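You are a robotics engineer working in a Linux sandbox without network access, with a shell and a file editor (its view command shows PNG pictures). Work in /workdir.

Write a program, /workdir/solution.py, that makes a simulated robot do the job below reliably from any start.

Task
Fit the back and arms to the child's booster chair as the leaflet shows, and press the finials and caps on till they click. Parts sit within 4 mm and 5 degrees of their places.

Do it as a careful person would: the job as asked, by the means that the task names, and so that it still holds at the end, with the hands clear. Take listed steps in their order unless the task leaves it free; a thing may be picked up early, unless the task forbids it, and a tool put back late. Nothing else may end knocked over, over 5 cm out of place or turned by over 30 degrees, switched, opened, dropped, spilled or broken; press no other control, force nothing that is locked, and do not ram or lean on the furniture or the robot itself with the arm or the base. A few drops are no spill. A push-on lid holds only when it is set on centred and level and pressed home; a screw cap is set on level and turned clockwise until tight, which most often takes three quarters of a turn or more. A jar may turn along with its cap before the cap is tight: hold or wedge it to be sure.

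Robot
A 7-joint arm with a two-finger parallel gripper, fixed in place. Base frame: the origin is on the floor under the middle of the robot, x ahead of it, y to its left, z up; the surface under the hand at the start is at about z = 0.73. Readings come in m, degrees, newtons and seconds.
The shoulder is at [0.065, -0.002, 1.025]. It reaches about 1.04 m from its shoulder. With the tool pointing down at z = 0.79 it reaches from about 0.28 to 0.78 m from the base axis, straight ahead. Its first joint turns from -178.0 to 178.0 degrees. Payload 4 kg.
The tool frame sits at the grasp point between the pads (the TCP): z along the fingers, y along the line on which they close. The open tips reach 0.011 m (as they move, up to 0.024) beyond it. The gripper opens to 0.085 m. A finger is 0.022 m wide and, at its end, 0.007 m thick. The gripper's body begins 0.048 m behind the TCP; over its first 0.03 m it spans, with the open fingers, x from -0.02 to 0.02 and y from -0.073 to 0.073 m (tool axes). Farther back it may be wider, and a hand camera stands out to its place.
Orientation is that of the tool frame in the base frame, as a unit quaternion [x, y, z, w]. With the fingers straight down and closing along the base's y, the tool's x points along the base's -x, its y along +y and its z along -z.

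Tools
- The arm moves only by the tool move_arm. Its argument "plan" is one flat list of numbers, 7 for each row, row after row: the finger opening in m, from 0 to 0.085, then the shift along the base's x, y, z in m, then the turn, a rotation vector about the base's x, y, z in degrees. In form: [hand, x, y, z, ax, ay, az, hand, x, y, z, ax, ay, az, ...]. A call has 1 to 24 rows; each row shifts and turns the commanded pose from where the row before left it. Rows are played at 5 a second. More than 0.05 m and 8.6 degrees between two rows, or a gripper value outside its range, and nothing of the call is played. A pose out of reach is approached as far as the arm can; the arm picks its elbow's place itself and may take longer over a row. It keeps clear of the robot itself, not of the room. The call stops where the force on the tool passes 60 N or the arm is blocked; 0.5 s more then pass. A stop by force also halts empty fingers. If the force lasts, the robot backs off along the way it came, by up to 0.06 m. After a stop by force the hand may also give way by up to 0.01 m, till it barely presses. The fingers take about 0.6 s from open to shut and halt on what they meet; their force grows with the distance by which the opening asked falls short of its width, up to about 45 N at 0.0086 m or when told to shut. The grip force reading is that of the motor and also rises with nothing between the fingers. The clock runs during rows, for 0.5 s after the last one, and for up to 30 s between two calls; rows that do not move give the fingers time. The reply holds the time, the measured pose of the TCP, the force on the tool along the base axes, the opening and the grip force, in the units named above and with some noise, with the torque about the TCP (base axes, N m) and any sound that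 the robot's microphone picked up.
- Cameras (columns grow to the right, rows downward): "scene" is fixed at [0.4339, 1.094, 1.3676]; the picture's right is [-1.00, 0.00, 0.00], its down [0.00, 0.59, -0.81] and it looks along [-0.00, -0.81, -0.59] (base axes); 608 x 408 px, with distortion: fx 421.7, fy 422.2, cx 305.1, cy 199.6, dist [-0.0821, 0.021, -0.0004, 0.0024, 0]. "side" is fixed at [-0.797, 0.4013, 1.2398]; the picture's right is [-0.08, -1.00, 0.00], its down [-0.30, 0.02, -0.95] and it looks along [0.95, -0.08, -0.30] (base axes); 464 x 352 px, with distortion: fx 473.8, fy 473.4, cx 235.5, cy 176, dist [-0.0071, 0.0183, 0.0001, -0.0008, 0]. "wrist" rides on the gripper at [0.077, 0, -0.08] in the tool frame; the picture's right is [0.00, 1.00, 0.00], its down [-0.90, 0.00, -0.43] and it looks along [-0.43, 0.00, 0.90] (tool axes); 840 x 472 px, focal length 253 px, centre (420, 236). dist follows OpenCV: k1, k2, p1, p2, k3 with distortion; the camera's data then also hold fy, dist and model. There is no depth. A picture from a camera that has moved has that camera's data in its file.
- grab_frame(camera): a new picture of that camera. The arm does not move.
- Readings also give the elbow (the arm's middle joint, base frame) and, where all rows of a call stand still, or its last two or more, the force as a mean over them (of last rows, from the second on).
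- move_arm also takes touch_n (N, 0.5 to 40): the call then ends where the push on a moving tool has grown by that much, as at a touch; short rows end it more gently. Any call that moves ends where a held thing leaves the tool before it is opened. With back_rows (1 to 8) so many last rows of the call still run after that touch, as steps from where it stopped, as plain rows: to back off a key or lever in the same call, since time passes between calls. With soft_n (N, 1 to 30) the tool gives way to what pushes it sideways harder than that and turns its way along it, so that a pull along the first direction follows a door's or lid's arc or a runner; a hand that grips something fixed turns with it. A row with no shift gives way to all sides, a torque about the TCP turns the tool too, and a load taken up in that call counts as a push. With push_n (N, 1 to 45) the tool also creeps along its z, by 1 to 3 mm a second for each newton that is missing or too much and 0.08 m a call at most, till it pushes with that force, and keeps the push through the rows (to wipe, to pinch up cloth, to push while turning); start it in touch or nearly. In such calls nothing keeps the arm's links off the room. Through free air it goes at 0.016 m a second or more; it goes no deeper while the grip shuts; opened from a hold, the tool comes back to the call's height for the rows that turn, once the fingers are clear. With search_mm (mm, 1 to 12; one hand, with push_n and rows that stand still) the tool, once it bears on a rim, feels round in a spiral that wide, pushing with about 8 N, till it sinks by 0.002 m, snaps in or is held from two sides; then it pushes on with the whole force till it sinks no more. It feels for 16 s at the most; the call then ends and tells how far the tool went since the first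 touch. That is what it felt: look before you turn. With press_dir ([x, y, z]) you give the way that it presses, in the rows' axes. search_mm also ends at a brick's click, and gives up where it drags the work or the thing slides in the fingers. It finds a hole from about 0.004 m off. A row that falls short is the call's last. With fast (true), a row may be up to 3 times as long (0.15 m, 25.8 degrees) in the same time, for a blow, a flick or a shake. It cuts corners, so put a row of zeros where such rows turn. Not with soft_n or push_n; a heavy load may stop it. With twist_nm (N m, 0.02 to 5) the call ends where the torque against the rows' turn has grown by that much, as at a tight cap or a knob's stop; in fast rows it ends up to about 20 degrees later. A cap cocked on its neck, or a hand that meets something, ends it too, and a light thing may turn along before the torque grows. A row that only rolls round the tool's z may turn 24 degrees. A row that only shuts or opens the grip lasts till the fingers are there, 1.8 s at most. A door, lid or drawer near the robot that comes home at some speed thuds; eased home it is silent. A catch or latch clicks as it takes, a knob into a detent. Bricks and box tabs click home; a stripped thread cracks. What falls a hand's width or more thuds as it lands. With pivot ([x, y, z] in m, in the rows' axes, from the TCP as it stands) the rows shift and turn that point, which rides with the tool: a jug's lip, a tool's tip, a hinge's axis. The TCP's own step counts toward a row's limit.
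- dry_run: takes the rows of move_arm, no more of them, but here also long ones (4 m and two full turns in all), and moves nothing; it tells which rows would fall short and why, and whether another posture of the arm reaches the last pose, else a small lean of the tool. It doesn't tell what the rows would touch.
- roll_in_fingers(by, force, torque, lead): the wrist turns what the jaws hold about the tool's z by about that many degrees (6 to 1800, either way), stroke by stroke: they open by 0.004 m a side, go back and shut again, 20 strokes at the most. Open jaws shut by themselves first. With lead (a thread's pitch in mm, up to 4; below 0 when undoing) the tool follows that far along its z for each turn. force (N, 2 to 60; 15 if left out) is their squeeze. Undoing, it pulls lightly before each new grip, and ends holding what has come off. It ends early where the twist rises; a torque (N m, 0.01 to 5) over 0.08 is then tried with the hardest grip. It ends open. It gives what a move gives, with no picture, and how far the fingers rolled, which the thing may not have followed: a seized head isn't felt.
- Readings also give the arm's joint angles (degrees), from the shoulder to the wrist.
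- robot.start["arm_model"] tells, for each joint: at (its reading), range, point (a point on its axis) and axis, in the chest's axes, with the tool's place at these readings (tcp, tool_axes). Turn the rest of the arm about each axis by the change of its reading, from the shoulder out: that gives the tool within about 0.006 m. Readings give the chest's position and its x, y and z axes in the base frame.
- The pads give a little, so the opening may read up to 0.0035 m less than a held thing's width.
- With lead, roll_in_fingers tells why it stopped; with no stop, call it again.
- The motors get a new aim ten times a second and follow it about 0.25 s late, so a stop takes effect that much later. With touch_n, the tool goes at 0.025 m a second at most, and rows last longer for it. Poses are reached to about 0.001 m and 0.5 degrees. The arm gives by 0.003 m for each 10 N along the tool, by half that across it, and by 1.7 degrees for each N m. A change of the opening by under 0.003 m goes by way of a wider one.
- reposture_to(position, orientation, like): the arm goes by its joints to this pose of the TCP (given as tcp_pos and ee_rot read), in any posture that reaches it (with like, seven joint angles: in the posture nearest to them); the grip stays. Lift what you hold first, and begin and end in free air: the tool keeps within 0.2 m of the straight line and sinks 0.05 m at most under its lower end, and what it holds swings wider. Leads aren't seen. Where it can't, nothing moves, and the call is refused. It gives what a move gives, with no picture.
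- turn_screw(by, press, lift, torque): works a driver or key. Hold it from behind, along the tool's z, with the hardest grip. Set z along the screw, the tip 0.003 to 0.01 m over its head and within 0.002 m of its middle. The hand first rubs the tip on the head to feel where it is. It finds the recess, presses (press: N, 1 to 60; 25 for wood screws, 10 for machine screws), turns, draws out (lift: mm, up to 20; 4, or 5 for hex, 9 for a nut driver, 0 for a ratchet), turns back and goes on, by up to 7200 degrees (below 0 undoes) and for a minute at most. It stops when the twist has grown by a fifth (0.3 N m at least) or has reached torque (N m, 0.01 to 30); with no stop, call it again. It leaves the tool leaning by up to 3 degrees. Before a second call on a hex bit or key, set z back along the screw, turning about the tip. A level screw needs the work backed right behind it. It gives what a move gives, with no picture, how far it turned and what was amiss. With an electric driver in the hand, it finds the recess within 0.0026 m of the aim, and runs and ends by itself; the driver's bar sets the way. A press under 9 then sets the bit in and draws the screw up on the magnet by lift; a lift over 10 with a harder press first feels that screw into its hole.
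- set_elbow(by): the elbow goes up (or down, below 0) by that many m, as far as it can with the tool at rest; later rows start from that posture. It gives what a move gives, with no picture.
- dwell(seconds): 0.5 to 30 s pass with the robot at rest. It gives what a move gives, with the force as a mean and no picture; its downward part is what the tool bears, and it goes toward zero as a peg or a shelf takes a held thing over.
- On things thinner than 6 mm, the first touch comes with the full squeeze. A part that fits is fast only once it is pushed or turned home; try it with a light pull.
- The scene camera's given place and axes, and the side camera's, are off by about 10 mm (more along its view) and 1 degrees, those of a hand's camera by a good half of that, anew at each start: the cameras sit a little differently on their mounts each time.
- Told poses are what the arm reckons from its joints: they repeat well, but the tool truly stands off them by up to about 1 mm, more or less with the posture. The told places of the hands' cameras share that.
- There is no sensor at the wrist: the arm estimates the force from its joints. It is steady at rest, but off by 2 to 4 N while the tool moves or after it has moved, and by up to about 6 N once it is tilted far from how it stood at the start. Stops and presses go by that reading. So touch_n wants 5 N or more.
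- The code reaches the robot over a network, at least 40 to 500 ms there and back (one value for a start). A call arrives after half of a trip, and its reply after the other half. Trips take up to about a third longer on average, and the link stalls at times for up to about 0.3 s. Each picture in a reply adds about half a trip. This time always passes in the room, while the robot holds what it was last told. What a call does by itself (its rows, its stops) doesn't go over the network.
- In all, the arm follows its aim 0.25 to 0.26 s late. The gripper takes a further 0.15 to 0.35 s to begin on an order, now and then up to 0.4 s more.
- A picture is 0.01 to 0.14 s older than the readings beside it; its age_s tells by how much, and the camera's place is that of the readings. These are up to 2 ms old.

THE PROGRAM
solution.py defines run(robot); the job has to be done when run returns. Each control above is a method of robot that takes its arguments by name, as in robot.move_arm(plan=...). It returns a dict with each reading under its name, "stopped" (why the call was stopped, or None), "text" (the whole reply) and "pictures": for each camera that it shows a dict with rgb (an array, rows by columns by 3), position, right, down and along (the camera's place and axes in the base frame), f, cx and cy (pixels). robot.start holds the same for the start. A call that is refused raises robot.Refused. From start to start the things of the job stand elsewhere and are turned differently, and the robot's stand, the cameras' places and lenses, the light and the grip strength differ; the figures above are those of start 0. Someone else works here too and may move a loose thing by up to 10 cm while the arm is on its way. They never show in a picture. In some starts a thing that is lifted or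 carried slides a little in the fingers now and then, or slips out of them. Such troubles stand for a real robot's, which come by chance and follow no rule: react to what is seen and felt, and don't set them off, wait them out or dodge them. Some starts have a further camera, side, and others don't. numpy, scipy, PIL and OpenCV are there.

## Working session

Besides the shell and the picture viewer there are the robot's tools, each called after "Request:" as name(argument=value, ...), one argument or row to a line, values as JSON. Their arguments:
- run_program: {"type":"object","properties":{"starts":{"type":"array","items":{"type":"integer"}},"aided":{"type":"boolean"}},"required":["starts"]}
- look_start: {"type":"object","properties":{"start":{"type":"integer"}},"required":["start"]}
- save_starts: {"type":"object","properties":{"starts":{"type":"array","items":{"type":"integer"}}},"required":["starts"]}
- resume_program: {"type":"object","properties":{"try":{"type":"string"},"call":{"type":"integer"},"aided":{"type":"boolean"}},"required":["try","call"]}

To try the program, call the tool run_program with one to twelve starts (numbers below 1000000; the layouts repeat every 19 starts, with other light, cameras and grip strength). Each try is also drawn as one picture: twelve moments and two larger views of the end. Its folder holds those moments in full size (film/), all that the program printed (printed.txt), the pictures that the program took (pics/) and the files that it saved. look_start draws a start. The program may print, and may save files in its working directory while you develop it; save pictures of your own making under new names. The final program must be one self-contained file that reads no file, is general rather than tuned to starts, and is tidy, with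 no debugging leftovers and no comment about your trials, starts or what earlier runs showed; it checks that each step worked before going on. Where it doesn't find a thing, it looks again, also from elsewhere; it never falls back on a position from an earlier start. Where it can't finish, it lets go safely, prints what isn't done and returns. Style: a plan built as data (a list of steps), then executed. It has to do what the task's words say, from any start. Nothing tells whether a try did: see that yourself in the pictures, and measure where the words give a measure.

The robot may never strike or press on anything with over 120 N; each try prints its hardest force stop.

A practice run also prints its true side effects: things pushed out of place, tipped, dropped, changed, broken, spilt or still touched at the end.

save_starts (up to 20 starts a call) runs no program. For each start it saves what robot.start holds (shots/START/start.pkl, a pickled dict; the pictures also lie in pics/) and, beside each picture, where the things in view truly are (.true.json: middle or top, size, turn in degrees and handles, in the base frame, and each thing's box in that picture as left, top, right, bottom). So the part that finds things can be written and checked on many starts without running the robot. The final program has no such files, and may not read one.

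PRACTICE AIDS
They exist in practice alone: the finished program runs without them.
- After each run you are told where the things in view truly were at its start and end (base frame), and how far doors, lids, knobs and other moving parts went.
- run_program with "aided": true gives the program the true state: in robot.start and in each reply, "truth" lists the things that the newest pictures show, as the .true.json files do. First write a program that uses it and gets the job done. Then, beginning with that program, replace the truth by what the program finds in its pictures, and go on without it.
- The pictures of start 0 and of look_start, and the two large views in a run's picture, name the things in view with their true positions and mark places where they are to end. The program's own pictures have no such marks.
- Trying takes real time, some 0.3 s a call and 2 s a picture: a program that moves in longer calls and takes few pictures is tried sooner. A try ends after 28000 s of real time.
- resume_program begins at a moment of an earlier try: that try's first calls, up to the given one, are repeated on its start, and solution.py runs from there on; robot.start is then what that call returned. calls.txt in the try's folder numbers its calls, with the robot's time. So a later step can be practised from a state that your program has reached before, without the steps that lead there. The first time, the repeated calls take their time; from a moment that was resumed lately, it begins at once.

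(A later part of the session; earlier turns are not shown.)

```bash
cd /workdir && cat src/g_plan.py src/h_job.py
```

```text
# --------------------------------------------------------------------------- choosing grasps and ways

TIP_GAP = 0.0015
DETOURS = np.array([(reach * np.sin(a), reach * np.cos(a), rise) for rise in (0, 0.025, 0.06, 0.1, 0.15, 0.2, 0.26)
                    for reach, count in ((0, 1), (0.05, 8), (0.12, 8), (0.22, 8)) for a in np.arange(count) * np.pi / 4])[1:]


# A way to move a thing: where it lands, and the tool in its axes before and after the fingers shut.
Choice = namedtuple("Choice", "cost thing target grasp hold grip", defaults=[None] * 5)
NO_WAY = Choice(np.inf)


def cheapest(choices):
    return min(choices, key=lambda choice: choice.cost, default=NO_WAY)


class Planner:
    def __init__(self, world, kin):
        self.world, self.kin = world, kin

    def strain(self, poses, rise):
        """How awkward these tool poses are for the arm, also when raised; infinite if out of reach."""
        slack = np.minimum(self.kin.slack(poses), self.kin.slack(poses.raised(rise)))
        strain = 3 * (1 - np.minimum(slack, 1)) ** 2 + (self.kin.joints(poses)[6] / 130) ** 2 + 9 * (1 + poses.R[..., 2, 2])
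        return np.where(slack > 0, strain, np.inf)

    def cost(self, poses, opening, rise, ignoring=(), wanted=True):
        """The strain, and how tight it is for the open hand on its way down to these poses."""
        cost, body = np.where(wanted, self.strain(poses, rise), np.inf), hand_balls(opening)
        body, fine = body[body[:, 2] < fingertip(opening) - 0.01], np.isfinite(cost)
        if fine.any():
            gaps = np.min([self.world.clearance(poses[fine].raised(dz).carry(body), ignoring) for dz in (0, 0.02, 0.045)], 0)
            cost[fine] += np.where(gaps > 0.002, (np.maximum(0.01 - gaps, 0) / 0.003) ** 2, np.inf)
        return cost

    def over_floor(self, poses, grip):
        """These tool poses, lifted till the fingertips clear what is under them."""
        tips = [[x, y, fingertip(grip.width), 0] for x in (-0.011, 0.011) for y in np.array([-0.5, 0.5]) * (grip.opening + 0.01)]
        tips = poses.carry(np.array(tips))[..., :3]
        lift = np.maximum((self.world.floor(tips) + TIP_GAP - tips[..., 2]).max(-1), 0)
        return poses.shifted(lift[..., None] * (UP - poses.R[..., 2, 1:2] * poses.R[..., 1]))

    def picks(self, thing, rough=False):
        """The ways to take the thing as it lies: for each grip, their costs and the tool in the thing's axes."""
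        picks = []
        for grip in thing.kind.grips:
            if rough or not grip.rough:
                aimed = thing.pose * thing.kind.spins[None] * grip.grasps[:, None]
                poses, slope = self.over_floor(aimed, grip), abs(aimed.R[..., 2, :])
                bite = slope @ [0.011, -grip.width / 2, fingertip(grip.width) - grip.depth] - (poses.p - aimed.p)[..., 2]
                costs = self.cost(poses, grip.opening, 0.05, wanted=(bite > 0.002) & (slope[..., 1] < 0.27))
                costs += grip.costs[:, None] + 40 * slope[..., 1] ** 2
                ways = np.nonzero(costs.min(1) < np.inf)[0]
                best = ways, costs[ways].argmin(1)
                grasps = thing.pose.inverse() * poses[best]
                holds = thing.kind.spins[best[1]] * grip.holds[ways]
                holds = holds.shifted((poses.p - aimed.p)[best] @ thing.pose.R)
                picks += [(grip, costs[best], grasps, holds)] * bool(len(ways))
        return picks

    def choose(self, thing, picks, target, rise):
        """The best of the picks for setting the thing down at the target."""
        choices, spins, foot = [], thing.kind.spins, target(thing.kind.balls[:8, :3]) + 0.022 * UP
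        hiders = self.world.hiders(thing, self.world.seat) + [0, 0, 0, 0.002]
        for grip, costs, grasps, holds in picks:
            poses = target * spins[None] * holds[:, None]
            lifted = self.over_floor(poses, grip)
            level = (abs(poses.R[..., 2, 1]) < 0.27) & (norm(lifted.p - poses.p) < 0.006)
            costs = costs[:, None] + self.cost(lifted, grip.opening, rise, [thing], level) + 40 * poses.R[..., 2, 1] ** 2
            for at in zip(*np.nonzero(costs < costs.min() + 4)):
                costs[at] += 4 * behind(hiders, poses[at](CAMERA), foot).mean()
            way, spin = np.unravel_index(costs.argmin(), costs.shape)
            choices.append(Choice(costs.min(), thing, target * spins[spin], grasps[way], holds[way], grip))
        return cheapest(choices)

    def direct(self, thing, target):
        """The best way to bring the thing straight to its place on the chair."""
        return self.choose(thing, self.picks(thing), target, thing.kind.stages[0])

    def free_spots(self, thing, rest):
        """Poses with room round them at which the thing may lie, the handiest first."""
        yaws = (0,) if thing.kind.round and rest.pose.lean < 1 else range(0, 360, 30)
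        side, radius, yaw = (v.ravel() for v in np.meshgrid(np.arange(-60, 61, 3), np.arange(0.38, 0.69, 0.025), yaws))
        side = side + self.kin.outward(self.world.seat.pose.p)
        middle = rest.pose(thing.kind.balls[:, :3].mean(0)) * [1, 1, 0]
        spots = Pose.flat(at_height(self.kin.shoulder, TABLE) + radius[:, None] * heading(side), side + yaw)
        poses = spots * rest.pose.shifted(-middle)
        room = self.world.room(poses.carry(thing.kind.balls), [thing])
        costs = apart(spots.p, thing.balls[:, :3].mean(0)) / 0.1 + (0.04 - room) / 0.005 + abs(radius - 0.55) / 0.1
        order = [i for i in np.argsort(costs) if room[i] > 0.012]
        while order:
            yield poses[order[0]]
            order = [i for i in order if apart(spots.p[i], spots.p[order[0]]) > 0.05 or yaw[i] != yaw[order[0]]]

    def parking(self, thing, picks, target):
        """The best way to set the thing down on the table so that it can go on from there to the target."""
        choices, before = [], (thing.pose, thing.host)
        for rest in thing.kind.rests[:bool(picks)]:
            for _, spot in zip(range(60), self.free_spots(thing, rest)):
                choice = self.choose(thing, picks, spot, 0.03)
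                if choice.cost < np.inf:
                    thing.put(spot)
                    onward = self.direct(thing, target).cost
                    thing.put(*before)
                    choices.append(choice._replace(cost=choice.cost + min(onward, 40) + len(choices) / 4))
                    if len(choices) > 4 * cheapest(choices).cost - 8:
                        break
        return cheapest(choices)

    def pulling(self, thing, length):
        """The best way to hook the thing and draw it this far toward the robot, or as far as there is room."""
        choices, inward = [], unit((self.kin.shoulder - thing.pose.p) * [1, 1, 0])
        others = [t for t in self.world.things if t is thing or (thing.kind is SEAT and t.host is None and t.kind.grips)]
        outline = np.pad(thing.pose(thing.kind.solids[0].rim * [1, 1, 0]) * [1, 1, 0] + (TABLE + 0.008) * UP, ((0, 0), (0, 1)))
        for hook in thing.kind.hooks:
            tool = thing.pose * hook
            for swerve in (0, 8, -8, 16, -16):
                way = -heading(bearing(tool.R[:, 0]) + swerve)
                if way @ inward > 0.6:
                    shifts = np.outer(np.arange(0, length / (way @ inward) + 0.005, 0.005), way)
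                    costs = self.cost(tool.shifted(shifts) * Pose.flat(0 * shifts, 0 * shifts[:, 0]), HOOK_OPENING, 0.05, [thing])
                    room = self.world.gaps(outline + np.pad(shifts, ((0, 0), (0, 1)))[:, None], np.ones((len(shifts), len(outline))), others)
                    free = np.cumprod(np.isfinite(costs) & (room >= min(room[0], 0.006))).sum()
                    if free > 2 or free == len(shifts):
                        cost = costs[:free].max() + (swerve / 12) ** 2 + (len(shifts) - free) + 4 * (hook.p[2] < -0.01)
                        choices.append(Choice(cost, thing, thing.pose.shifted(shifts[free - 1]), hook))
        return cheapest(choices)

    def too_far(self):
        """How much nearer the seat has to be for the arm to reach all its places with ease."""
        seat = self.world.seat.pose
        for length in np.arange(0, 0.25, 0.005):
            nearer = seat.shifted(-length * heading(self.kin.outward(seat.p)))
            tools = [(nearer * place * kind.spins[None] * kind.grips[0].holds[:, None], kind.stages[0]) for kind, place in CHAIR]
            if all(self.kin.slack(poses.raised(rise))[poses.R[..., 2, 2] < -0.93].max() > 0.3 for poses, rise in tools):
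                return length
        return 0.0


class Route:
    """The quickest clear way for the hand (body, as balls) from start to goal, by up to two detour points.

    Its legs are straight in polar poses; rows are shorter where it is tight."""

    def __init__(self, world, kin, start, goal, body, ignoring=()):
        self.world, self.kin, self.body, self.ignoring = world, kin, body, ignoring
        self.ends = gather([start, goal])
        self.gaps, self.least = world.clearance(self.ends.carry(body), ignoring), min(0.0, *kin.slack(self.ends)) - 0.01
        first, last = kin.polar(start), kin.polar(goal)
        for self.margin in (0.016, 0.007):
            for stops in self.ways(first, last):
                legs = [self.leg(a, b) for a, b in zip(stops, stops[1:])]
                if all(legs):
                    self.rows = [pose for leg in legs for pose in leg + leg[-1:]][:-1]
                    return
        raise Trouble("there is no clear way")

    def ways(self, first, last):
        """The stops of ways that look clear at a few places, the quickest first."""
        yield [first, last]
        a, b = self.detours(first), self.detours(last)
        out, home = (self.length(end, vias) + 1.5 * (np.arange(len(vias)) > 0) for end, vias in ((first, a), (last, b)))
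        order = np.argsort(out[:, None] + self.length(a[:, None], b[None]) + home, axis=None)
        for batch in range(0, min(len(order), 6000), 150):
            pairs = np.column_stack(np.unravel_index(order[batch:batch + 150], (len(a), len(b))))
            for i, j in pairs[self.looks_clear(a[pairs[:, 0]], b[pairs[:, 1]])]:
                yield [first] + [a[i]] * bool(i) + [b[j]] * bool(j) + [last]

    def detours(self, end):
        """One end of the way and the points round it; the hand leans outward where it has to for reach."""
        kin, vias = self.kin, end + np.pad(DETOURS * [np.degrees(1 / end[1]), 1, 1], ((0, 0), (0, 3)))
        for _ in range(4):
            vias[norm(kin.wrist(kin.pose(vias))) > kin.upper + kin.fore - 0.015, 4:] += 7 * heading(end[3])[:2]
        return np.vstack([end, vias[self.looks_clear(np.tile(end, (len(vias), 1)), vias)]])

    def looks_clear(self, a, b):
        left = np.arange(len(a))
        for share in (0.5, 0.2, 0.8, 1.0, 0.35, 0.65, 0.1, 0.9):
            if len(left):
                left = left[self.room(a[left] + share * (b[left] - a[left])) >= 0]
        return left

    def room(self, polars):
        """The clearance at these poses; below zero where it is less than is wanted there."""
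        poses = self.kin.pose(polars)
        wanted = np.minimum(self.margin, (self.gaps - 0.002 + 0.15 * norm(poses.p[:, None] - self.ends.p)).min(1))
        clear = self.world.clearance(poses.carry(self.body), self.ignoring)
        return np.where((clear >= wanted) & (self.kin.slack(poses) > self.least), np.maximum(clear, 0), -1)

    @staticmethod
    def length(a, b):
        """How many rows a leg takes at full speed."""
        d, radius = b - a, (a[..., 1] + b[..., 1]) / 2
        shift = np.hypot(np.radians(d[..., 0]) * radius, norm(d[..., 1:3]))
        return np.maximum(shift / 0.046, np.hypot(d[..., 0] + d[..., 3], norm(d[..., 4:])) / 8.0)

    def leg(self, a, b):
        rows = self.length(a, b)
        shares = np.linspace(0, 1, int(5 * rows) + 2)
        clear = self.room(a + np.outer(shares, b - a))
        if clear.min() < 0:
            return None
        pace = np.cumsum(np.r_[0, np.maximum(1, 0.025 / np.maximum(clear[1:], 0.006))]) * shares[1] * rows
        shares = np.interp(np.linspace(0, pace[-1], int(pace[-1]) + 2)[1:], pace, shares)
        return list(self.kin.pose(a + np.outer(shares, b - a)))


# --------------------------------------------------------------------------- the work

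IN_FINGERS = np.array([0.001, 0.001, 0.0004, 1.2, 2.5, 1.0])
SETTLED = np.array([0.004, 0.004, 0.0007, 0.15, 0.15, 2.0])
LEANING = np.array([0.0003, 0.0003, 0.0005, 1.0, 1.0, 0])

# Places to look from, as polar poses with the bearing counted from the seat's.
OVERVIEW = [(-20, 0.41, 1.08, 0, 15, 0), (-17, 0.55, 1.08, 0, 30, 0), (20, 0.55, 1.08, 0, 30, 0), (22, 0.41, 1.08, 0, 15, 0)]
LOOKOUTS = [OVERVIEW + [(0, 0.6, 1.05, -70, 0, 0)],
            [(side, 0.45, 1.03, 0, 0, 0) for side in (50, 25, 0, -20, -38)],
            [(side, 0.7, 1.06, 0, 25, 0) for side in (-22, -8, 8, 24, 40)]]

# Where to try next after a miss: offsets toward the camera and across (m).
PECKS = np.array([(0, 0), (0, 0), (-2, 0), (2, 0), (-1, 1.8), (1, -1.8), (1, 1.8), (-1, -1.8), (-4, 0), (4, 0),
                  (-3, 1.8), (3, -1.8), (3, 1.8), (-3, -1.8), (0, 3.6), (0, -3.6)]) * MM


class Fitter:
    def __init__(self, robot):
        self.robot, self.arm, self.world = robot, Arm(robot), World()
        self.kin, self.planner = self.arm.kin, Planner(self.world, self.arm.kin)

    @property
    def held(self):
        return next(iter(self.world.guests(self.arm)), None)

    def look(self):
        return View(self.arm.picture(), self.world.mount, self.arm.pose, self.arm.gap)

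    def travel(self, goal, opening=None):
        arm, held = self.arm, self.held
        arm.raise_elbow()
        opening = arm.opening if opening is None else opening
        body = [hand_balls(arm.gap), held.place.carry(held.kind.balls) if held else hand_balls(opening)]
        rows = Route(self.world, self.kin, arm.aim, goal, np.vstack(body), [held]).rows
        arm.opening = opening
        arm.move(*rows)

    # ---- finding things

    def survey(self):
        """Finds the seat, the table round it and all the parts."""
        arm, world, kin = self.arm, self.world, self.kin
        views = [View(picture, *((world.mount, arm.pose, arm.gap) if name == "wrist" else ()))
                 for name, picture in self.robot.start["pictures"].items()]
        found = []
        for view in views:
            chart = Chart([view], kin.shoulder, 0.95, 0.008)
            found += chart.search(*SEAT.rests[0][:2], SEAT_TOP, abs(apart(chart.xy, kin.shoulder) - 0.65) < 0.3, 1)
        seat = max(found, key=lambda f: f[0])[1].p
        out, radius = kin.outward(seat), min(apart(seat, kin.shoulder) - 0.03, 0.61)
        arm.face(out)
        views = []
        arm.opening = 0.0
        for side, *polar in OVERVIEW + [(0, radius, 1.01, -70, 0, 0)]:
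            arm.move(kin.pose([out + side, *polar]))
            views.append(self.look())
        if not (world.find_seat(Chart(views[1:3], seat, 0.2, 0.005)) and world.calibrate(views)):
            raise Trouble("the seat was not found")
        if not world.find_rack(Chart(views, world.seat.pose.p, 0.52, 0.004)):
            raise Trouble("the rack was not found")
        world.ground = Ground(views, world.things, kin.shoulder)
        self.travel(kin.pose([out, radius + 0.03, 0.91, 60, 0, 0]), 0.085)
        views.append(self.look())
        world.calibrate(views)
        world.take_stock(views)
        world.ground = Ground(views, world.things, kin.shoulder)
        if world.missing():
            self.search(LOOKOUTS[1:])

    def views_from(self, poses):
        """Pictures from those of the poses that the hand can get to."""
        views = []
        for pose in poses:
            if self.kin.slack(pose) > 0 and self.world.clearance(pose.carry(hand_balls(0.0))) > 0.02:
                self.travel(pose, 0.0)
                views.append(self.look())
        return views

    def search(self, lookouts=LOOKOUTS):
        """Looks over the table again, from more places for as long as a part is missing."""
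        for polars in lookouts:
            out = self.kin.outward(self.world.seat.pose.p)
            views = self.views_from(self.kin.pose(np.add(polars, [out, 0, 0, 0, 0, 0])))
            if views:
                self.world.take_stock(views)
            if not self.world.missing():
                return

    def check_seat(self, view):
        """Puts the seat's place right; gives its pose as this view has it."""
        seat = self.world.seat
        fit = self.world.fit(seat, [view], SETTLED, 0.005)
        if fit.support < 0.4:
            raise Trouble("the seat is not where it was")
        seat.put(Pose.flat(at_height(fit.pose.p, SEAT_TOP), fit.pose.yaw))
        return fit.pose

    # ---- taking and setting down

    def approach(self, thing, grasp, opening):
        """Brings the open hand over the thing, looks where it is now and comes down to the grasp."""
        arm, world = self.arm, self.world
        tool = thing.pose * grasp
        over = max(thing.bounds()[1][2] + 0.012 + fingertip(opening) - tool.p[2], 0.04)
        self.travel(tool.raised(over), opening)
        view = self.look()
        if thing.host is world.rack:
            world.fit_rack([view], 0.004)
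        fit = world.fit(thing, [view], LEANING if thing.host else SLIDE)
        if fit.support < 0.3:
            raise Trouble(f"the {thing.kind.name} is not where it was")
        thing.put(fit.pose, thing.host)
        tool = fit.pose * grasp
        if arm.feel(tool.raised(over - 0.004), tool, step=0.005) and arm.pose.p[2] > tool.p[2] + 0.003:
            raise Trouble(f"the hand met something on its way to the {thing.kind.name}")

    def take(self, choice):
        arm, thing = self.arm, choice.thing
        self.approach(thing, choice.grasp, choice.grip.opening)
        arm.grip(0.0)
        if abs(arm.gap - choice.grip.width) > 0.0035:
            raise Trouble(f"the {thing.kind.name} is not between the fingers")
        thing.put(arm.pose * choice.hold.inverse(), arm)
        arm.laden = True
        arm.move(arm.aim.raised(0.04), step=0.014)

    def let_go(self, host=None):
        arm, held = self.arm, self.held
        held.put(held.pose, host)
        arm.grip(arm.gap + 0.018)
        arm.move(arm.aim.raised(max(held.bounds()[1][2] + 0.008 + fingertip(arm.opening) - arm.aim.p[2], 0.03)), step=0.02)

    def set_down(self, choice):
        """Sets the held part down on the table."""
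        tool = choice.target * self.held.place.inverse()
        self.travel(tool.raised(0.03))
        self.arm.feel(tool.raised(-0.003))
        thing = self.held
        self.let_go()
        thing.put(choice.target)

    def pull(self, choice):
        """Draws a thing over the table with two fingers hooked behind it."""
        arm, thing = self.arm, choice.thing
        shift = choice.target.p - thing.pose.p
        self.approach(thing, choice.grasp, HOOK_OPENING)
        start, slack = arm.aim, 0.008 * unit(shift)
        arm.feel(start.shifted(shift + slack), newtons=30.0, step=0.005)
        thing.put(thing.pose.shifted((arm.pose.p - start.p - slack) * [1, 1, 0]))
        arm.feel(arm.aim.shifted(0.004 * UP - slack), newtons=30.0)
        arm.move(arm.aim.raised(0.05), step=0.02)
        self.search()

    def rearrange(self, thing, target, ghosts=()):
        """Moves a part to where it is handier for its way to the target, and clear of the ghosts."""
        picks = self.planner.picks(thing, rough=True)
        with self.world.imagining(list(ghosts)):
            choice = self.planner.parking(thing, picks, target)
        if choice.cost < np.inf:
            self.take(choice)
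            self.set_down(choice)
        elif (choice := self.planner.pulling(thing, 0.1)).cost < np.inf:
            self.pull(choice)
        else:
            raise Trouble(f"there is no way to take the {thing.kind.name}")

    def draw_seat_near(self):
        """Pulls the seat within easy reach, after clearing its way."""
        world, seat = self.world, self.world.seat
        for _ in range(10):
            length = self.planner.too_far()
            if length == 0:
                return
            choice = self.planner.pulling(seat, length + 0.01)
            if choice.cost == np.inf:
                raise Trouble("the seat is too far away and cannot be pulled nearer")
            ghosts = [Thing(SEAT, Pose(p, seat.pose.R)) for p in np.linspace(seat.pose.p, choice.target.p, 3)[1:]]
            ghosts += [Thing(kind, choice.target * place) for kind, place in CHAIR if kind is not FINIAL and kind is not CAP]
            for thing in world.spare():
                gaps = [(host.distance(thing.balls[:, :3]) - thing.balls[:, 3]).min() for host in (seat, *ghosts[:2])]
                if thing.host is None and min(gaps[1:]) < min(gaps[0] - 0.002, 0.015):
                    self.rearrange(thing, choice.target * next(place for kind, place in CHAIR if kind is thing.kind), ghosts)
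                    break
            else:
                self.pull(choice)
        raise Trouble("the seat does not come nearer")

    def lay_out(self):
        """Moves the parts that the hand could not get at once the chair has grown beside them."""
        world, seat = self.world, self.world.seat
        for _ in range(10):
            for thing in [t for t in world.spare() if t.host is None]:
                first = [kind for kind, _ in CHAIR].index(thing.kind)
                ghosts = [Thing(kind, seat.pose * place) for kind, place in CHAIR[:first + thing.kind.round + 1]
                          if kind is not thing.kind]
                with world.imagining(ghosts):
                    handy = any(costs.min() < 9 for _, costs, *_ in self.planner.picks(thing, rough=True))
                if not handy:
                    self.rearrange(thing, seat.pose * CHAIR[first][1], ghosts)
                    break
            else:
                return

    # ---- fitting

    def tool_for(self, pose):
        """The tool pose that brings the held part to this pose; a round one may keep its spin."""
        held = self.held
        now = self.arm.aim * held.place
        R = turn_onto(now.R[:, 2], pose.R[:, 2]) @ now.R if held.kind.round else pose.R
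        return Pose(pose.p, R) * held.place.inverse()

    def check_held(self, view, floor):
        """Puts right how the part sits in the fingers, in which it may have swung or slid down."""
        held, pads = self.held, self.arm.pose.nudged([0, 0, 0.016, 0, 0, 0])
        changes = [(0, 0), (0, 3), (0, -3), (0, 7), (0, -7)] + [(slide, 0) for slide in (10, 14, 18) if held.kind in PEGS]
        fits = [Fit(held.kind, held.pose.turned(turn(swing * pads.R[:, 1]), pads.p).raised(-slide * MM), [view],
                    IN_FINGERS * [1, 1, 3 if slide else 1, 1, 1, 1], 0.004, self.world.hiders(held), floor,
                    frame=pads, shade=held.kind.shade) for slide, swing in changes]
        fit = max(fits, key=lambda fit: fit.support + fit.ends + 0.35 * (fit is fits[0]))
        if fit.support > 0.25:
            held.put(fit.pose, self.arm)
        return fit

    def lower(self, place):
        """Brings the held part down into its place on the seat, lining it up stage by stage."""
        arm, held = self.arm, self.held
        stages, stage, misses = [*held.kind.stages, -0.003], 0, 0
        while misses < len(PECKS):
            view = self.look()
            target = self.check_seat(view) * place
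            self.check_held(view, target.p[2] + 0.002)
            target = target.shifted(turn([0, 0, bearing(arm.aim.R[:, 1]) + 90]) @ [*PECKS[misses], 0])
            over = self.tool_for(target.raised(held.pose.p[2] - target.p[2] if misses else stages[stage]))
            touched = arm.feel(over, over, self.tool_for(target.raised(stages[stage + 1])))
            lift = held.pose.p[2] - target.p[2]
            if lift < (0.01 if held.kind in PEGS else 0.006):
                return
            if touched:
                misses += 1
                if held.kind in PEGS and lift > stages[-2]:
                    held.put(held.pose.raised(stages[-2] - 0.004 - lift), arm)
                    stage = len(stages) - 2
                arm.move(arm.aim.raised(0.004))
            else:
                stage += 1
        raise Trouble(f"the {held.kind.name} does not go into its place")

    def press(self, thing):
        arm, clicks = self.arm, self.arm.clicks
        for newtons in (15.0, 25.0, 38.0) if thing.kind in KNOBS else (10.0,):
            arm.feel(arm.aim.raised(-0.012), newtons=newtons, step=0.002)
            if arm.clicks > clicks:
                break

    def verify(self, thing, place):
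        view = self.look()
        target = self.check_seat(view) * place
        thing.put(Pose(target.p, target.R if thing.kind.round else thing.pose.R), self.world.seat)
        fit = self.world.fit(thing, [view], np.array([0.002, 0.002, 0.003, 2, 2, 2]), 0.004, shade=thing.kind.shade)
        thing.fitted = True
        return fit

    def fit(self, kind, place):
        """Fetches a part of this kind and fits it at its place on the seat."""
        world, seat = self.world, self.world.seat
        for _ in range(5):
            if not world.spare(kind):
                raise Trouble(f"no {kind.name} was found")
            choice = cheapest(self.planner.direct(thing, seat.pose * place) for thing in world.spare(kind))
            if choice.cost < 20:
                break
            self.rearrange(min(world.spare(kind), key=lambda thing: apart(thing.pose.p, self.kin.shoulder)), seat.pose * place)
        else:
            raise Trouble(f"there is no way to bring the {kind.name} to its place")
        self.take(choice)
        thing = choice.thing
        self.travel(choice.target.raised(kind.stages[0]) * thing.place.inverse())
        self.lower(seat.pose.inverse() * choice.target)
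        self.press(thing)
        self.let_go(seat)
        self.verify(thing, place)

    def recover(self):
        """Empties and frees the hand after some trouble, and takes stock anew."""
        arm, held = self.arm, self.held
        if held and arm.gap > 0.003:
            raise Trouble("the hand is not free")
        if held:
            self.world.things.remove(held)
        arm.grip(arm.opening if arm.opening else arm.gap + 0.018)
        arm.move(arm.aim.raised(np.clip(0.85 - arm.aim.p[2], 0.0, 0.06)), step=0.02)
        self.search()


Step = namedtuple("Step", "words action arguments", defaults=[()])
PLAN = [Step("find the parts", Fitter.survey),
        Step("draw the seat within reach", Fitter.draw_seat_near),
        Step("lay the parts out within reach", Fitter.lay_out),
        *[Step(f"fit the {kind.name} at {place.p[0] / MM:.0f} mm", Fitter.fit, (kind, place)) for kind, place in CHAIR]]


def attempt(fitter, step):
    for tries_left in (2, 1, 0):
        try:
            return step.action(fitter, *step.arguments)
        except Trouble as trouble:
            print(f"Trying to {step.words}: {trouble}.")
            if not tries_left:
                raise
            fitter.recover()


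def run(robot):
    fitter = Fitter(robot)
    for step in PLAN:
        attempt(fitter, step)
```

```bash
cd /workdir && cat w/tail.py w/lib.py w/build.sh w/plan_t.py w/maps.py w/ed.py
```

```text
# ======================= DEV TAIL (not part of the final program) =======================
import pickle, time as _time, traceback, os
np.set_printoptions(suppress=True, linewidth=200)
KINDS = {k.name: k for k in list(globals().values()) if isinstance(k, Kind)}
class Dev:
    calls = 0; pics = []; states = []; f = None; job = None; t = 0.0
def dlog(*a):
    print(f"[{Dev.calls:3d} {Dev.t:5.1f}]", *a, file=Dev.f, flush=True)
def mm(v): return np.round(np.asarray(v) * 1000, 1)
def dpose(a, b):
    """b relative to a, in a's axes: mm and degrees"""
    return np.r_[mm(a.local(b.p)), np.round(turn_between(a.R, b.R) @ a.R, 1)]
def snapshot(job):
    w = job.world; T = w.things
    host = lambda t: None if t.host is None else 'arm' if t.host is job.arm else T.index(t.host)
    d = dict(kin=job.kin.__dict__, mount=w.mount, aim=(job.arm.aim.p, job.arm.aim.R), opening=job.arm.opening, call=Dev.calls,
             tool=(job.arm.pose.p, job.arm.pose.R), gap=job.arm.gap,
             things=[(t.kind.name, t.place.p, t.place.R, host(t), {k: v for k, v in t.__dict__.items() if isinstance(v, (bool, int, float, str))}) for t in T])
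    return d
def restore(job, d, ground):
    w = job.world; w.mount = d['mount']; w.things[:] = [Thing(KINDS[n], Pose(p, R)) for n, p, R, h, x in d['things']]
    for t, (n, p, R, h, x) in zip(w.things, d['things']):
        t.host = None if h is None else job.arm if h == 'arm' else w.things[h]; t.__dict__.update(x)
    w.seat = next(iter(w.all(SEAT)), None); w.rack = next(iter(w.all(RACK)), None)
    job.arm.laden = job.held is not None
    if ground:
        G = w.ground = Ground.__new__(Ground); G.wall, G.edge, G.clutter, c = ground; G.chart = Chart([], c + 0.7, 0.7, 0.004)
    job.arm.aim = Pose(*d['aim']); job.arm.opening = d['opening']
def dump():
    G = Dev.job.world.ground
    pickle.dump(dict(pics=Dev.pics, states=Dev.states, ground=G and (G.wall, G.edge, G.clutter, G.chart.corner)), open('dev.pkl', 'wb'))
class Spy:
    def __init__(s, robot): s.r = robot; s.start = robot.start; s.Refused = robot.Refused
    def __getattr__(s, name):
        def call(**k):
            Dev.calls += 1
            r = getattr(s.r, name)(**k); Dev.t = r.get('time', Dev.t)
            if name == 'grab_frame':
                Dev.pics.append(dict(cam={a: b for a, b in r['pictures'][k['camera']].items() if a != 'rgb'}, camera=k['camera'], state=snapshot(Dev.job),
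                                     png=cv2.imencode('.png', np.asarray(r['pictures'][k['camera']]['rgb']))[1], truth=r.get('truth'),
                                     tool=(r.get('tcp_pos'), r.get('ee_rot'), r.get('finger_gap'))))
                dlog('PIC', len(Dev.pics) - 1, k['camera'])
            else:
                ex = [l.replace('the force on the tool changed by as much as was asked', 'TOUCH')[:140] for l in r['text'].splitlines() if not l.startswith(('time', 'tcp', 'ee_', 'force', 'wrist_t', 'finger', 'joint', 'elbow', 'chest', 'mean'))]
                o = {a: b for a, b in k.items() if a not in ('plan', 'position', 'orientation', 'like')}
                P = Pose(r['tcp_pos'], Rotation.from_quat(r['ee_rot']).as_matrix())
                dlog(' ', name[:4], len(k.get('plan', [])) // 7, o or '', np.round(Dev.job.kin.polar(P), 4)[1:3], np.round(Dev.job.kin.polar(P)[[0, 3, 4, 5]]).astype(int), 'F', r['force'], 'T', r['wrist_torque'], 'gap', mm(r['finger_gap']), *ex)
            return r
        return call
_Fit = Fit.__init__
def _fit(self, kind, guess, views, *a, **k):
    _Fit(self, kind, guess, views, *a, **k)
    if Dev.f and len(views) == 1 and Dev.job.world.ground and not Dev.quiet and not k.get('frame'):
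        dlog('    fit', kind.name, 'held' if k.get('frame') else '', f"sup {self.support:.2f} n {self.count}", dpose(guess, self.pose), f"lean {self.pose.lean:.1f}")
Fit.__init__ = _fit; Dev.quiet = False
def _hush(cls, name):
    f = getattr(cls, name)
    def g(*a, **k):
        was, Dev.quiet = Dev.quiet, True
        try: r = f(*a, **k)
        finally: Dev.quiet = was
        if not was: dlog('   ', name, r if not isinstance(r, Pose) else np.round(r.p, 3))
        return r
    setattr(cls, name, g)
for _n in ('fit_rack', 'find_loose', 'find_rack', 'find_seat'): _hush(World, _n)
_ch = Fitter.check_held
def _check_held(self, *a, **k):
    t = self.held; before = t.pose; fit = _ch(self, *a, **k); pads = self.arm.pose.nudged([0, 0, 0.014, 0, 0, 0]); g = before.local(pads.p)
    dlog('    held', t.kind.name, f"sup {fit.support:.2f} ends {fit.ends:.2f} n {fit.count} pads", mm((t.pose(g) - pads.p) @ pads.R), 'origin', mm((t.pose.p - before.p) @ pads.R), np.round(turn_between(before.R, t.pose.R) @ pads.R, 1), f"lean {t.pose.lean:.1f} z {t.pose.p[2]:.4f}")
    T = Dev.pics[-1]['truth']
    if T and (S := [u for u in T if 'seat' in u['name']]):
        c = t.pose((t.kind.balls[:, :3].min(0) + t.kind.balls[:, :3].max(0)) / 2); off = self.world.seat.pose.p - 0.017 * UP - S[0]['centre']
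        u = min(T, key=lambda u: norm(u['centre'] + off - c)); dlog('       true-held', mm((u['centre'] + off - c) @ pads.R), 'tilt', u['tilt'])
    return fit
Fitter.check_held = _check_held
def _trace(name):
    f = getattr(Fitter, name)
    def g(self, *a, **k):
        show = lambda x: x.name if isinstance(x, Kind) else x.kind.name if isinstance(x, Thing) else f"cost {x.cost:.1f} {x.thing.kind.name}" if isinstance(x, Choice) else '' if isinstance(x, (Pose, View, list)) else x
        Dev.states.append(dict(name=name, step=Dev.step, **snapshot(self)))
        dlog('==', name, f"(state {len(Dev.states) - 1})", *map(show, a))
        try: return f(self, *a, **k)
        except Trouble as e: dlog('!! ', name, e); raise
    setattr(Fitter, name, g)
for _n in ('survey', 'fit', 'take', 'lower', 'press', 'let_go', 'verify', 'pull', 'rearrange', 'search', 'recover', 'inspect', 'draw_seat_near', 'lay_out', 'set_down'):
    if hasattr(Fitter, _n): _trace(_n)
def begin(robot, resume=None):
    Dev.f = open('dev.txt', 'w'); Dev.step = 0
    if resume:
        D = pickle.load(open(f'/workdir/runs/{resume[0]}/dev.pkl', 'rb')); d = D['states'][resume[1]]
        Kinematics.__init__ = lambda s, st: s.__dict__.update(d['kin']); Dev.calls = d['call']; Dev.step = d['step']
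    Dev.job = job = Fitter(Spy(robot))
    if resume: restore(job, d, D['ground'])
    return job
def dev_run(robot, resume=None, last=99):
    job = begin(robot, resume)
    try:
        for Dev.step in range(Dev.step, min(len(PLAN), last + 1)):
            attempt(job, PLAN[Dev.step]._replace(action=getattr(Fitter, PLAN[Dev.step].action.__name__)))
        print('finished', Dev.t)
    except Exception as e:
        dlog(traceback.format_exc()); print('failed at step', Dev.step, Dev.t, repr(e))
    finally: dump()
import sys,glob,pickle,json,os,time
sys.path.insert(0,'/workdir/w')
from mont import mont
from truth import truth,start
SRC=sorted(glob.glob('/workdir/src/*.py'))
import numpy as np; np.set_printoptions(suppress=True,linewidth=170)
for _f in SRC: exec(compile(open(_f).read(),_f,'exec'))
def mkview(l,mount=np.zeros(6)):
    v=View(l['pic'],mount,Pose(l['p'],l['R']),l['gap']); v.rgb=l['pic']['rgb']; v.name=l['name']; v.gap=l['gap']; return v
def load(f): return pickle.load(open(f,'rb'))
def survey(s,mount=np.zeros(6)):
    D=load(sorted(glob.glob(f'/workdir/runs/0[01][08]_start{s}/log.pkl'))[-1])
    return {l['name']:mkview(l,mount) for l in D['log']},D['start']
SV=[12,13,7,8,9,11,14,15,16,2,5,17]
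def tr(s,n): return [t for t in truth(s%19) if n in t['name']]
def draw(view,items,k=3,pad=20,box=None,size=None,mask=True):
    """items: (kind,pose)"""
    E=[]
    for kind,pose in items:
        P,n,t=kind.edges(pose.local(view.pose.p)); E.append(view.pixels(pose(P)))
    E=np.vstack(E); H,W=view.rgb.shape[:2]
    if box is None:
        I=E[(E[:,0]>0)&(E[:,0]<W)&(E[:,1]>0)&(E[:,1]<H)]
        if not len(I): I=np.array([[0,0],[W,H]])
        box=(max(int(I[:,0].min()-pad),0),max(int(I[:,1].min()-pad),0),min(int(I[:,0].max()+pad),W),min(int(I[:,1].max()+pad),H))
    if size: k=min(size[0]/(box[2]-box[0]),size[1]/(box[3]-box[1]))
    im=view.rgb[box[1]:box[3],box[0]:box[2],::-1].copy()
    if mask: im[view.free[box[1]:box[3],box[0]:box[2]]<0.5,0]|=64
    im=cv2.resize(im,None,fx=k,fy=k,interpolation=cv2.INTER_CUBIC)
    for p in (E-box[:2]+0.5)*k-0.5:
        if abs(p).max()<1e4: cv2.circle(im,(int(p[0]*16),int(p[1]*16)),14,(0,255,0),-1,cv2.LINE_AA,4)
    return im
def world_of(s):
    d=load('/workdir/w/worlds.pkl')[s]; K=Kinematics(start(s)); W=World(); kinds={k.name:k for k in globals().values() if isinstance(k,Kind)}
    for n,p,R,h in d['things']:
        t=Thing(kinds[n],Pose(p,R),W.rack if h else None); W.things.append(t)
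        if n=='seat': W.seat=t
        if n=='rack': W.rack=t
    G=W.ground=Ground.__new__(Ground); G.wall,G.edge,G.clutter,c=d['ground']; G.chart=Chart([],c+0.7,0.7,0.004)
    return W,K
KINDS={k.name:k for k in list(globals().values()) if isinstance(k,Kind)}
class FakeArm: pass
def dev(run):
    f=glob.glob(f'/workdir/runs/{run}*/dev.pkl'); assert len(f)==1,f
    return load(f[0])
def devworld(D,d):
    W=World(); W.mount=d['mount']; A=FakeArm(); A.pose=Pose(*d['tool']); A.gap=d['gap']; W.arm=A
    W.things=[Thing(KINDS[n],Pose(p,R)) for n,p,R,h,x in d['things']]
    for t,(n,p,R,h,x) in zip(W.things,d['things']): t.host=None if h is None else A if h=='arm' else W.things[h]; t.__dict__.update(x)
    W.seat=next(iter(W.all(SEAT)),None); W.rack=next(iter(W.all(RACK)),None); W.held=next(iter(W.guests(A)),None)
    if D['ground']:
        G=W.ground=Ground.__new__(Ground); G.wall,G.edge,G.clutter,c=D['ground']; G.chart=Chart([],c+0.7,0.7,0.004)
    W.kin=Kinematics.__new__(Kinematics); W.kin.__dict__.update(d['kin'])
    return W
def devview(D,i,mount=None):
    P=D['pics'][i]; pic=dict(P['cam'],rgb=cv2.imdecode(P['png'],1)); W=devworld(D,P['state'])
    if P['tool'][0] is not None: W.arm.pose=Pose(P['tool'][0],Rotation.from_quat(P['tool'][1]).as_matrix())
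    v=View(pic,W.mount if mount is None else mount,W.arm.pose,W.arm.gap) if P['camera']=='wrist' else View(pic)
    v.rgb=pic['rgb']; return v,W
#!/bin/bash
# usage: build.sh 'python for run(robot) body'
cd /workdir; cat src/*.py w/tail.py > solution.py
if [ -f "$1" ]; then cat "$1" >> solution.py; else printf 'def run(robot):\n    %s\n' "${1:-dev_run(robot)}" >> solution.py; fi
python3 -c "import runpy; runpy.run_path('solution.py')" && wc -l src/*.py | tail -1
from lib import *
from maps import wmap
class Sim(Fitter):
    def __init__(s,W,K):
        s.world,s.kin,s.planner=W,K,Planner(W,K); s.log=[]
    def take(s,c): s.log.append(f'take {c.thing.kind.name} {c.cost:.0f} {np.round(s.kin.polar(c.thing.pose*c.grasp)[[3,4,5]])}')
    def set_down(s,c): c.thing.put(c.target)
    def pull(s,c):
        s.log.append(f'pull {c.thing.kind.name} {norm(c.target.p-c.thing.pose.p)*1000:.0f} pitch {s.kin.polar(c.thing.pose*c.grasp)[4]:.0f} z{c.grasp.p[2]*1000:.0f} c{c.cost:.1f}'); c.thing.put(c.target)
    def fit(s,kind,place):
        W=s.world
        if not W.spare(kind): return
        for _ in range(5):
            c=cheapest(s.planner.direct(t,W.seat.pose*place) for t in W.spare(kind))
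            if c.cost<20: break
            s.rearrange(min(W.spare(kind),key=lambda t:apart(t.pose.p,s.kin.shoulder)),W.seat.pose*place)
        s.costs.append(round(float(c.cost),1)); c.thing.put(c.target,W.seat); c.thing.fitted=True
if __name__=='__main__':
  ims=[]
  for n in [int(a) for a in sys.argv[1:]] or SV:
    W,K=world_of(n); S=Sim(W,K); S.costs=[]; t=time.time()
    try:
        S.draw_seat_near(); S.lay_out(); ims.append(wmap(W,K,title=str(n))); t1=time.time()-t
        for k,p in CHAIR: S.fit(k,p)
    except Trouble as e: S.log.append('!!'+str(e)); t1=0
    print(n,f'{t1:.0f}s {time.time()-t:.0f}s',S.costs,'; '.join(S.log),flush=True)
  ims+=[ims[0]*0]*(-len(ims)%4)
  cv2.imwrite('/workdir/w/o.png',np.vstack([np.hstack(ims[i:i+4]) for i in range(0,len(ims),4)]))
from lib import *
def wmap(W,K,S=420,extra=(),title=''):
    out=K.outward(W.seat.pose.p); F=Pose.flat(at_height(K.shoulder,0),out)
    g=np.stack(np.meshgrid(np.linspace(.55,-.55,S),np.linspace(1.0,.2,int(S*.8/1.1))),-1)[...,::-1]
    P=F(np.dstack([g,np.full(g.shape[:2],TABLE)]))
    im=np.full(g.shape[:2]+(3,),(150,200,235),np.uint8)
    G=W.ground
    if G:
        im[G.chart.read(G.edge,P)<0]=(230,230,230); im[G.chart.read(G.wall,P)<0]=(120,120,120); im[G.chart.read(G.clutter,P)<0]=(40,80,120)
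    px=lambda p:(lambda q:(int((.55-q[1])/1.1*S),int((1.0-q[0])/1.1*S)))(F.local(p))
    col={'seat':(110,170,210),'rack':(110,150,140),'crest rail':(40,40,200),'finial':(0,0,255),'cap':(30,30,60),'armrest':(0,200,255)}
    for t in list(W.things)+list(extra):
        z=t.balls[:,2]; Q=P.copy(); m=np.zeros(g.shape[:2],bool)
        for h in np.linspace(z.min(),z.max(),4): Q[...,2]=h; m|=t.distance(Q)<0.001
        im[m]=(0,160,0) if t in extra else col.get(t.kind.name,(255,255,255))
        if t.kind is ARMREST: cv2.circle(im,px(t.pose([.082,0,0])),2,(0,0,0),-1)
        if t.kind is SEAT:
            for i in range(-3,4): cv2.circle(im,px(t.pose([.036*i,.092,0])),2,(0,0,0),-1)
    for r in (.4,.645,.727): cv2.circle(im,px(K.shoulder),int(r/1.1*S),(255,0,0),1)
    cv2.putText(im,title,(4,16),0,.55,(0,0,0),2)
    return im
if __name__=='__main__':
    ims=[wmap(*world_of(s),title=str(s)) for s in SV]
    cv2.imwrite('/workdir/w/o.png',np.vstack([np.hstack(ims[i:i+4]) for i in (0,4,8)]))
def sub(f,a,b,n=1):
    f='/workdir/'+f; s=open(f).read(); assert s.count(a)>=1,(f,a); open(f,'w').write(s.replace(a,b) if n==0 else s.replace(a,b,n))
def cut(f,a,b,new):
    f='/workdir/'+f; s=open(f).read(); i=s.index(a); j=s.index(b,i) if b else len(s); open(f,'w').write(s[:i]+new+s[j:])
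A,B,C,D,E,F,G,H=['src/'+n+'.py' for n in 'a_core b_shapes c_parts d_view e_arm f_world g_plan h_job'.split()]
```

View /workdir/start0/pics/000_scene.png

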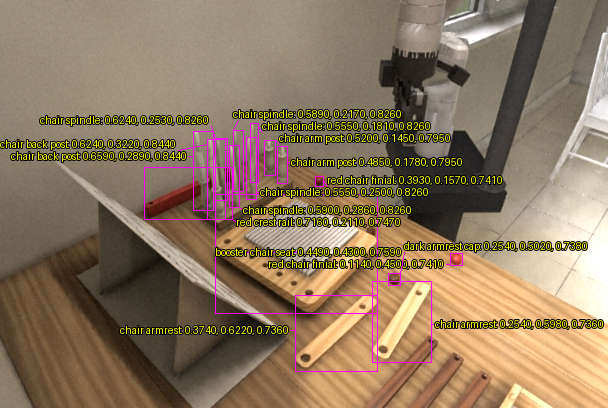

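```bash
cd /workdir && w/build.sh 'dev_run(robot)'
```

```text
 1493 total
```

Request:
run_program(
  starts=[9,2,13,5],
  aided=true,
)

```text
start 9: the program ran to its end; ended at 244 s after 140 calls; force stops 0; side effects: none; picture: runs/018_start9/film.png
truly, at the start (base frame, m): booster chair seat middle [0.415, 0.397, 0.759], turned -43.0 degrees; chair back post middle [0.627, 0.268, 0.844], turned -45.0 degrees; chair back post middle [0.594, 0.302, 0.844], turned -45.0 degrees; chair arm post middle [0.485, 0.127, 0.795], turned -45.0 degrees; chair arm post middle [0.451, 0.162, 0.795], turned -45.0 degrees; chair spindle middle [0.592, 0.233, 0.826], turned -45.0 degrees; chair spindle middle [0.558, 0.267, 0.826], turned -45.0 degrees; chair spindle middle [0.556, 0.198, 0.826], turned -45.0 degrees; chair spindle middle [0.522, 0.232, 0.826], turned -45.0 degrees; chair spindle middle [0.521, 0.162, 0.826], turned -45.0 degrees; chair armrest middle [0.376, 0.621, 0.736], turned -54.0 degrees; chair armrest middle [0.238, 0.607, 0.736], turned -47.0 degrees; red crest rail middle [0.712, 0.219, 0.747], turned 41.0 degrees; red chair finial middle [0.122, 0.454, 0.741], turned 143.0 degrees; red chair finial middle [0.596, 0.463, 0.741], turned -124.0 degrees; dark armrest cap middle [0.211, 0.485, 0.738], turned 87.0 degrees
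truly, at the end (base frame, m): booster chair seat middle [0.415, 0.397, 0.759], turned -43.0 degrees; chair back post middle [0.4, 0.538, 0.864], turned 16.0 degrees; chair back post middle [0.557, 0.39, 0.864], turned -44.0 degrees; chair arm post middle [0.297, 0.429, 0.815], turned 3.0 degrees; chair arm post middle [0.454, 0.281, 0.815], turned -44.0 degrees; chair spindle middle [0.592, 0.233, 0.826], turned -45.0 degrees; chair spindle middle [0.558, 0.267, 0.826], turned -45.0 degrees; chair spindle middle [0.556, 0.198, 0.826], turned -45.0 degrees; chair spindle middle [0.522, 0.232, 0.826], turned -45.0 degrees; chair spindle middle [0.521, 0.162, 0.826], turned -45.0 degrees; chair armrest middle [0.501, 0.33, 0.857], turned -43.0 degrees; chair armrest middle [0.344, 0.479, 0.857], turned -43.0 degrees; red crest rail middle [0.712, 0.219, 0.747], turned 41.0 degrees; red chair finial middle [0.122, 0.454, 0.741], turned 143.0 degrees; red chair finial middle [0.596, 0.463, 0.741], turned -124.0 degrees; dark armrest cap middle [0.211, 0.485, 0.738], turned 87.0 degrees
Trying to fit the spindle at 0 mm: the spindle is not where it was.
Trying to fit the spindle at 0 mm: the spindle is not where it was.
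Trying to fit the spindle at 0 mm: the spindle is not where it was.
failed at step 9 243.7 Trouble('the spindle is not where it was')

start 2: the program ran to its end; ended at 284 s after 155 calls; force stops 0; side effects: none; picture: runs/018_start2/film.png
truly, at the start (base frame, m): booster chair seat middle [0.34, 0.482, 0.759], turned -45.0 degrees; chair back post middle [0.574, 0.41, 0.844], turned -44.0 degrees; chair back post middle [0.54, 0.443, 0.844], turned -44.0 degrees; chair arm post middle [0.435, 0.266, 0.795], turned -44.0 degrees; chair arm post middle [0.401, 0.3, 0.795], turned -44.0 degrees; chair spindle middle [0.539, 0.374, 0.826], turned -44.0 degrees; chair spindle middle [0.505, 0.407, 0.826], turned -44.0 degrees; chair spindle middle [0.505, 0.338, 0.826], turned -44.0 degrees; chair spindle middle [0.47, 0.371, 0.826], turned -44.0 degrees; chair spindle middle [0.47, 0.302, 0.826], turned -44.0 degrees; chair armrest middle [0.325, 0.713, 0.736], turned -52.0 degrees; chair armrest middle [0.255, 0.757, 0.736], turned -47.0 degrees; red crest rail middle [0.596, 0.294, 0.747], turned 59.0 degrees; red chair finial middle [0.192, 0.58, 0.741], turned 86.0 degrees; red chair finial middle [0.277, 0.279, 0.741], turned -107.0 degrees; dark armrest cap middle [0.434, 0.638, 0.738], turned -125.0 degrees
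truly, at the end (base frame, m): booster chair seat middle [0.34, 0.482, 0.759], turned -45.0 degrees; chair back post middle [0.482, 0.47, 0.864], turned -30.0 degrees; chair back post middle [0.329, 0.623, 0.864], turned 1.0 degrees; chair arm post middle [0.376, 0.364, 0.815], turned -30.0 degrees; chair arm post middle [0.223, 0.517, 0.815], turned -16.0 degrees; chair spindle middle [0.539, 0.374, 0.826], turned -44.0 degrees; chair spindle middle [0.505, 0.407, 0.826], turned -44.0 degrees; chair spindle middle [0.505, 0.338, 0.826], turned -44.0 degrees; chair spindle middle [0.47, 0.371, 0.826], turned -44.0 degrees; chair spindle middle [0.47, 0.302, 0.826], turned -44.0 degrees; chair armrest middle [0.424, 0.412, 0.857], turned -45.0 degrees; chair armrest middle [0.271, 0.565, 0.857], turned -45.0 degrees; red crest rail middle [0.596, 0.294, 0.747], turned 59.0 degrees; red chair finial middle [0.192, 0.58, 0.741], turned 86.0 degrees; red chair finial middle [0.277, 0.279, 0.741], turned -107.0 degrees; dark armrest cap middle [0.434, 0.638, 0.738], turned -125.0 degrees
Trying to fit the spindle at 0 mm: the spindle is not where it was.
Trying to fit the spindle at 0 mm: the spindle is not where it was.
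Trying to fit the spindle at 0 mm: the spindle is not where it was.
failed at step 9 283.6 Trouble('the spindle is not where it was')

start 13: the program ran to its end; ended at 581 s after 326 calls; force stops 0; side effects: none; picture: runs/018_start13/film.png
truly, at the start (base frame, m): booster chair seat middle [0.535, 0.451, 0.759], turned 47.0 degrees; chair back post middle [0.637, 0.234, 0.844], turned -48.0 degrees; chair back post middle [0.605, 0.27, 0.844], turned -48.0 degrees; chair arm post middle [0.488, 0.1, 0.795], turned -48.0 degrees; chair arm post middle [0.456, 0.136, 0.795], turned -48.0 degrees; chair spindle middle [0.599, 0.2, 0.826], turned -48.0 degrees; chair spindle middle [0.567, 0.236, 0.826], turned -48.0 degrees; chair spindle middle [0.562, 0.167, 0.826], turned -48.0 degrees; chair spindle middle [0.53, 0.203, 0.826], turned -48.0 degrees; chair spindle middle [0.525, 0.134, 0.826], turned -48.0 degrees; chair armrest middle [0.465, 0.631, 0.736], turned 136.0 degrees; chair armrest middle [0.389, 0.668, 0.736], turned -36.0 degrees; red crest rail middle [0.753, 0.187, 0.747], turned 52.0 degrees; red chair finial middle [0.594, 0.079, 0.741], turned 140.0 degrees; red chair finial middle [0.327, 0.329, 0.741], turned -106.0 degrees; dark armrest cap middle [0.647, 0.326, 0.738], turned 67.0 degrees
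truly, at the end (base frame, m): booster chair seat middle [0.459, 0.371, 0.759], turned 47.0 degrees; chair back post middle [0.318, 0.355, 0.864], turned 1.0 degrees; chair back post middle [0.466, 0.513, 0.864], turned -30.0 degrees; chair arm post middle [0.427, 0.253, 0.815], turned -26.0 degrees; chair arm post middle [0.575, 0.41, 0.815], turned -45.0 degrees; chair spindle middle [0.343, 0.382, 0.846], turned 1.0 degrees; chair spindle middle [0.441, 0.486, 0.846], turned -15.0 degrees; chair spindle middle [0.367, 0.408, 0.846], turned 2.0 degrees; chair spindle middle [0.417, 0.46, 0.846], turned -29.0 degrees; chair spindle middle [0.392, 0.434, 0.846], turned -13.0 degrees; chair armrest middle [0.526, 0.457, 0.857], turned 47.0 degrees; chair armrest middle [0.378, 0.299, 0.857], turned 47.0 degrees; red crest rail middle [0.392, 0.434, 0.943], turned 47.0 degrees; red chair finial middle [0.318, 0.355, 0.971], turned 170.0 degrees; red chair finial middle [0.466, 0.513, 0.971], turned -61.0 degrees; dark armrest cap middle [0.575, 0.41, 0.872], turned 83.0 degrees
Trying to draw the seat within reach: the cap is not where it was.
finished 580.5

start 5: the program ran to its end; ended at 299 s after 158 calls; force stops 0; side effects: none; picture: runs/018_start5/film.png
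truly, at the start (base frame, m): booster chair seat middle [0.459, 0.592, 0.759], turned -124.0 degrees; chair back post middle [0.633, 0.449, 0.844], turned -42.0 degrees; chair back post middle [0.598, 0.481, 0.844], turned -42.0 degrees; chair arm post middle [0.5, 0.299, 0.795], turned -42.0 degrees; chair arm post middle [0.464, 0.331, 0.795], turned -42.0 degrees; chair spindle middle [0.6, 0.411, 0.826], turned -42.0 degrees; chair spindle middle [0.564, 0.443, 0.826], turned -42.0 degrees; chair spindle middle [0.567, 0.374, 0.826], turned -42.0 degrees; chair spindle middle [0.531, 0.406, 0.826], turned -42.0 degrees; chair spindle middle [0.533, 0.337, 0.826], turned -42.0 degrees; chair armrest middle [0.148, 0.675, 0.736], turned 77.0 degrees; chair armrest middle [0.305, 0.774, 0.736], turned -62.0 degrees; red crest rail middle [0.685, 0.383, 0.747], turned -144.0 degrees; red chair finial middle [0.283, 0.444, 0.741], turned -151.0 degrees; red chair finial middle [0.404, 0.297, 0.741], turned 108.0 degrees; dark armrest cap middle [0.232, 0.488, 0.738], turned -164.0 degrees
truly, at the end (base frame, m): booster chair seat middle [0.361, 0.446, 0.759], turned -125.0 degrees; chair back post middle [0.633, 0.449, 0.844], turned -42.0 degrees; chair back post middle [0.598, 0.481, 0.844], turned -42.0 degrees; chair arm post middle [0.5, 0.299, 0.795], turned -42.0 degrees; chair arm post middle [0.464, 0.331, 0.795], turned -42.0 degrees; chair spindle middle [0.6, 0.411, 0.826], turned -42.0 degrees; chair spindle middle [0.564, 0.443, 0.826], turned -42.0 degrees; chair spindle middle [0.567, 0.374, 0.826], turned -42.0 degrees; chair spindle middle [0.531, 0.406, 0.826], turned -42.0 degrees; chair spindle middle [0.533, 0.337, 0.826], turned -42.0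 degrees; chair armrest middle [0.148, 0.675, 0.736], turned 77.0 degrees; chair armrest middle [0.305, 0.774, 0.736], turned -62.0 degrees; red crest rail middle [0.685, 0.383, 0.747], turned -144.0 degrees; red chair finial middle [0.184, 0.541, 0.741], turned -135.0 degrees; red chair finial middle [0.432, 0.263, 0.741], turned -35.0 degrees; dark armrest cap middle [0.124, 0.527, 0.738], turned -157.0 degrees
failed at step 3 298.3 AttributeError("'Lathe' object has no attribute 'rim'")
```

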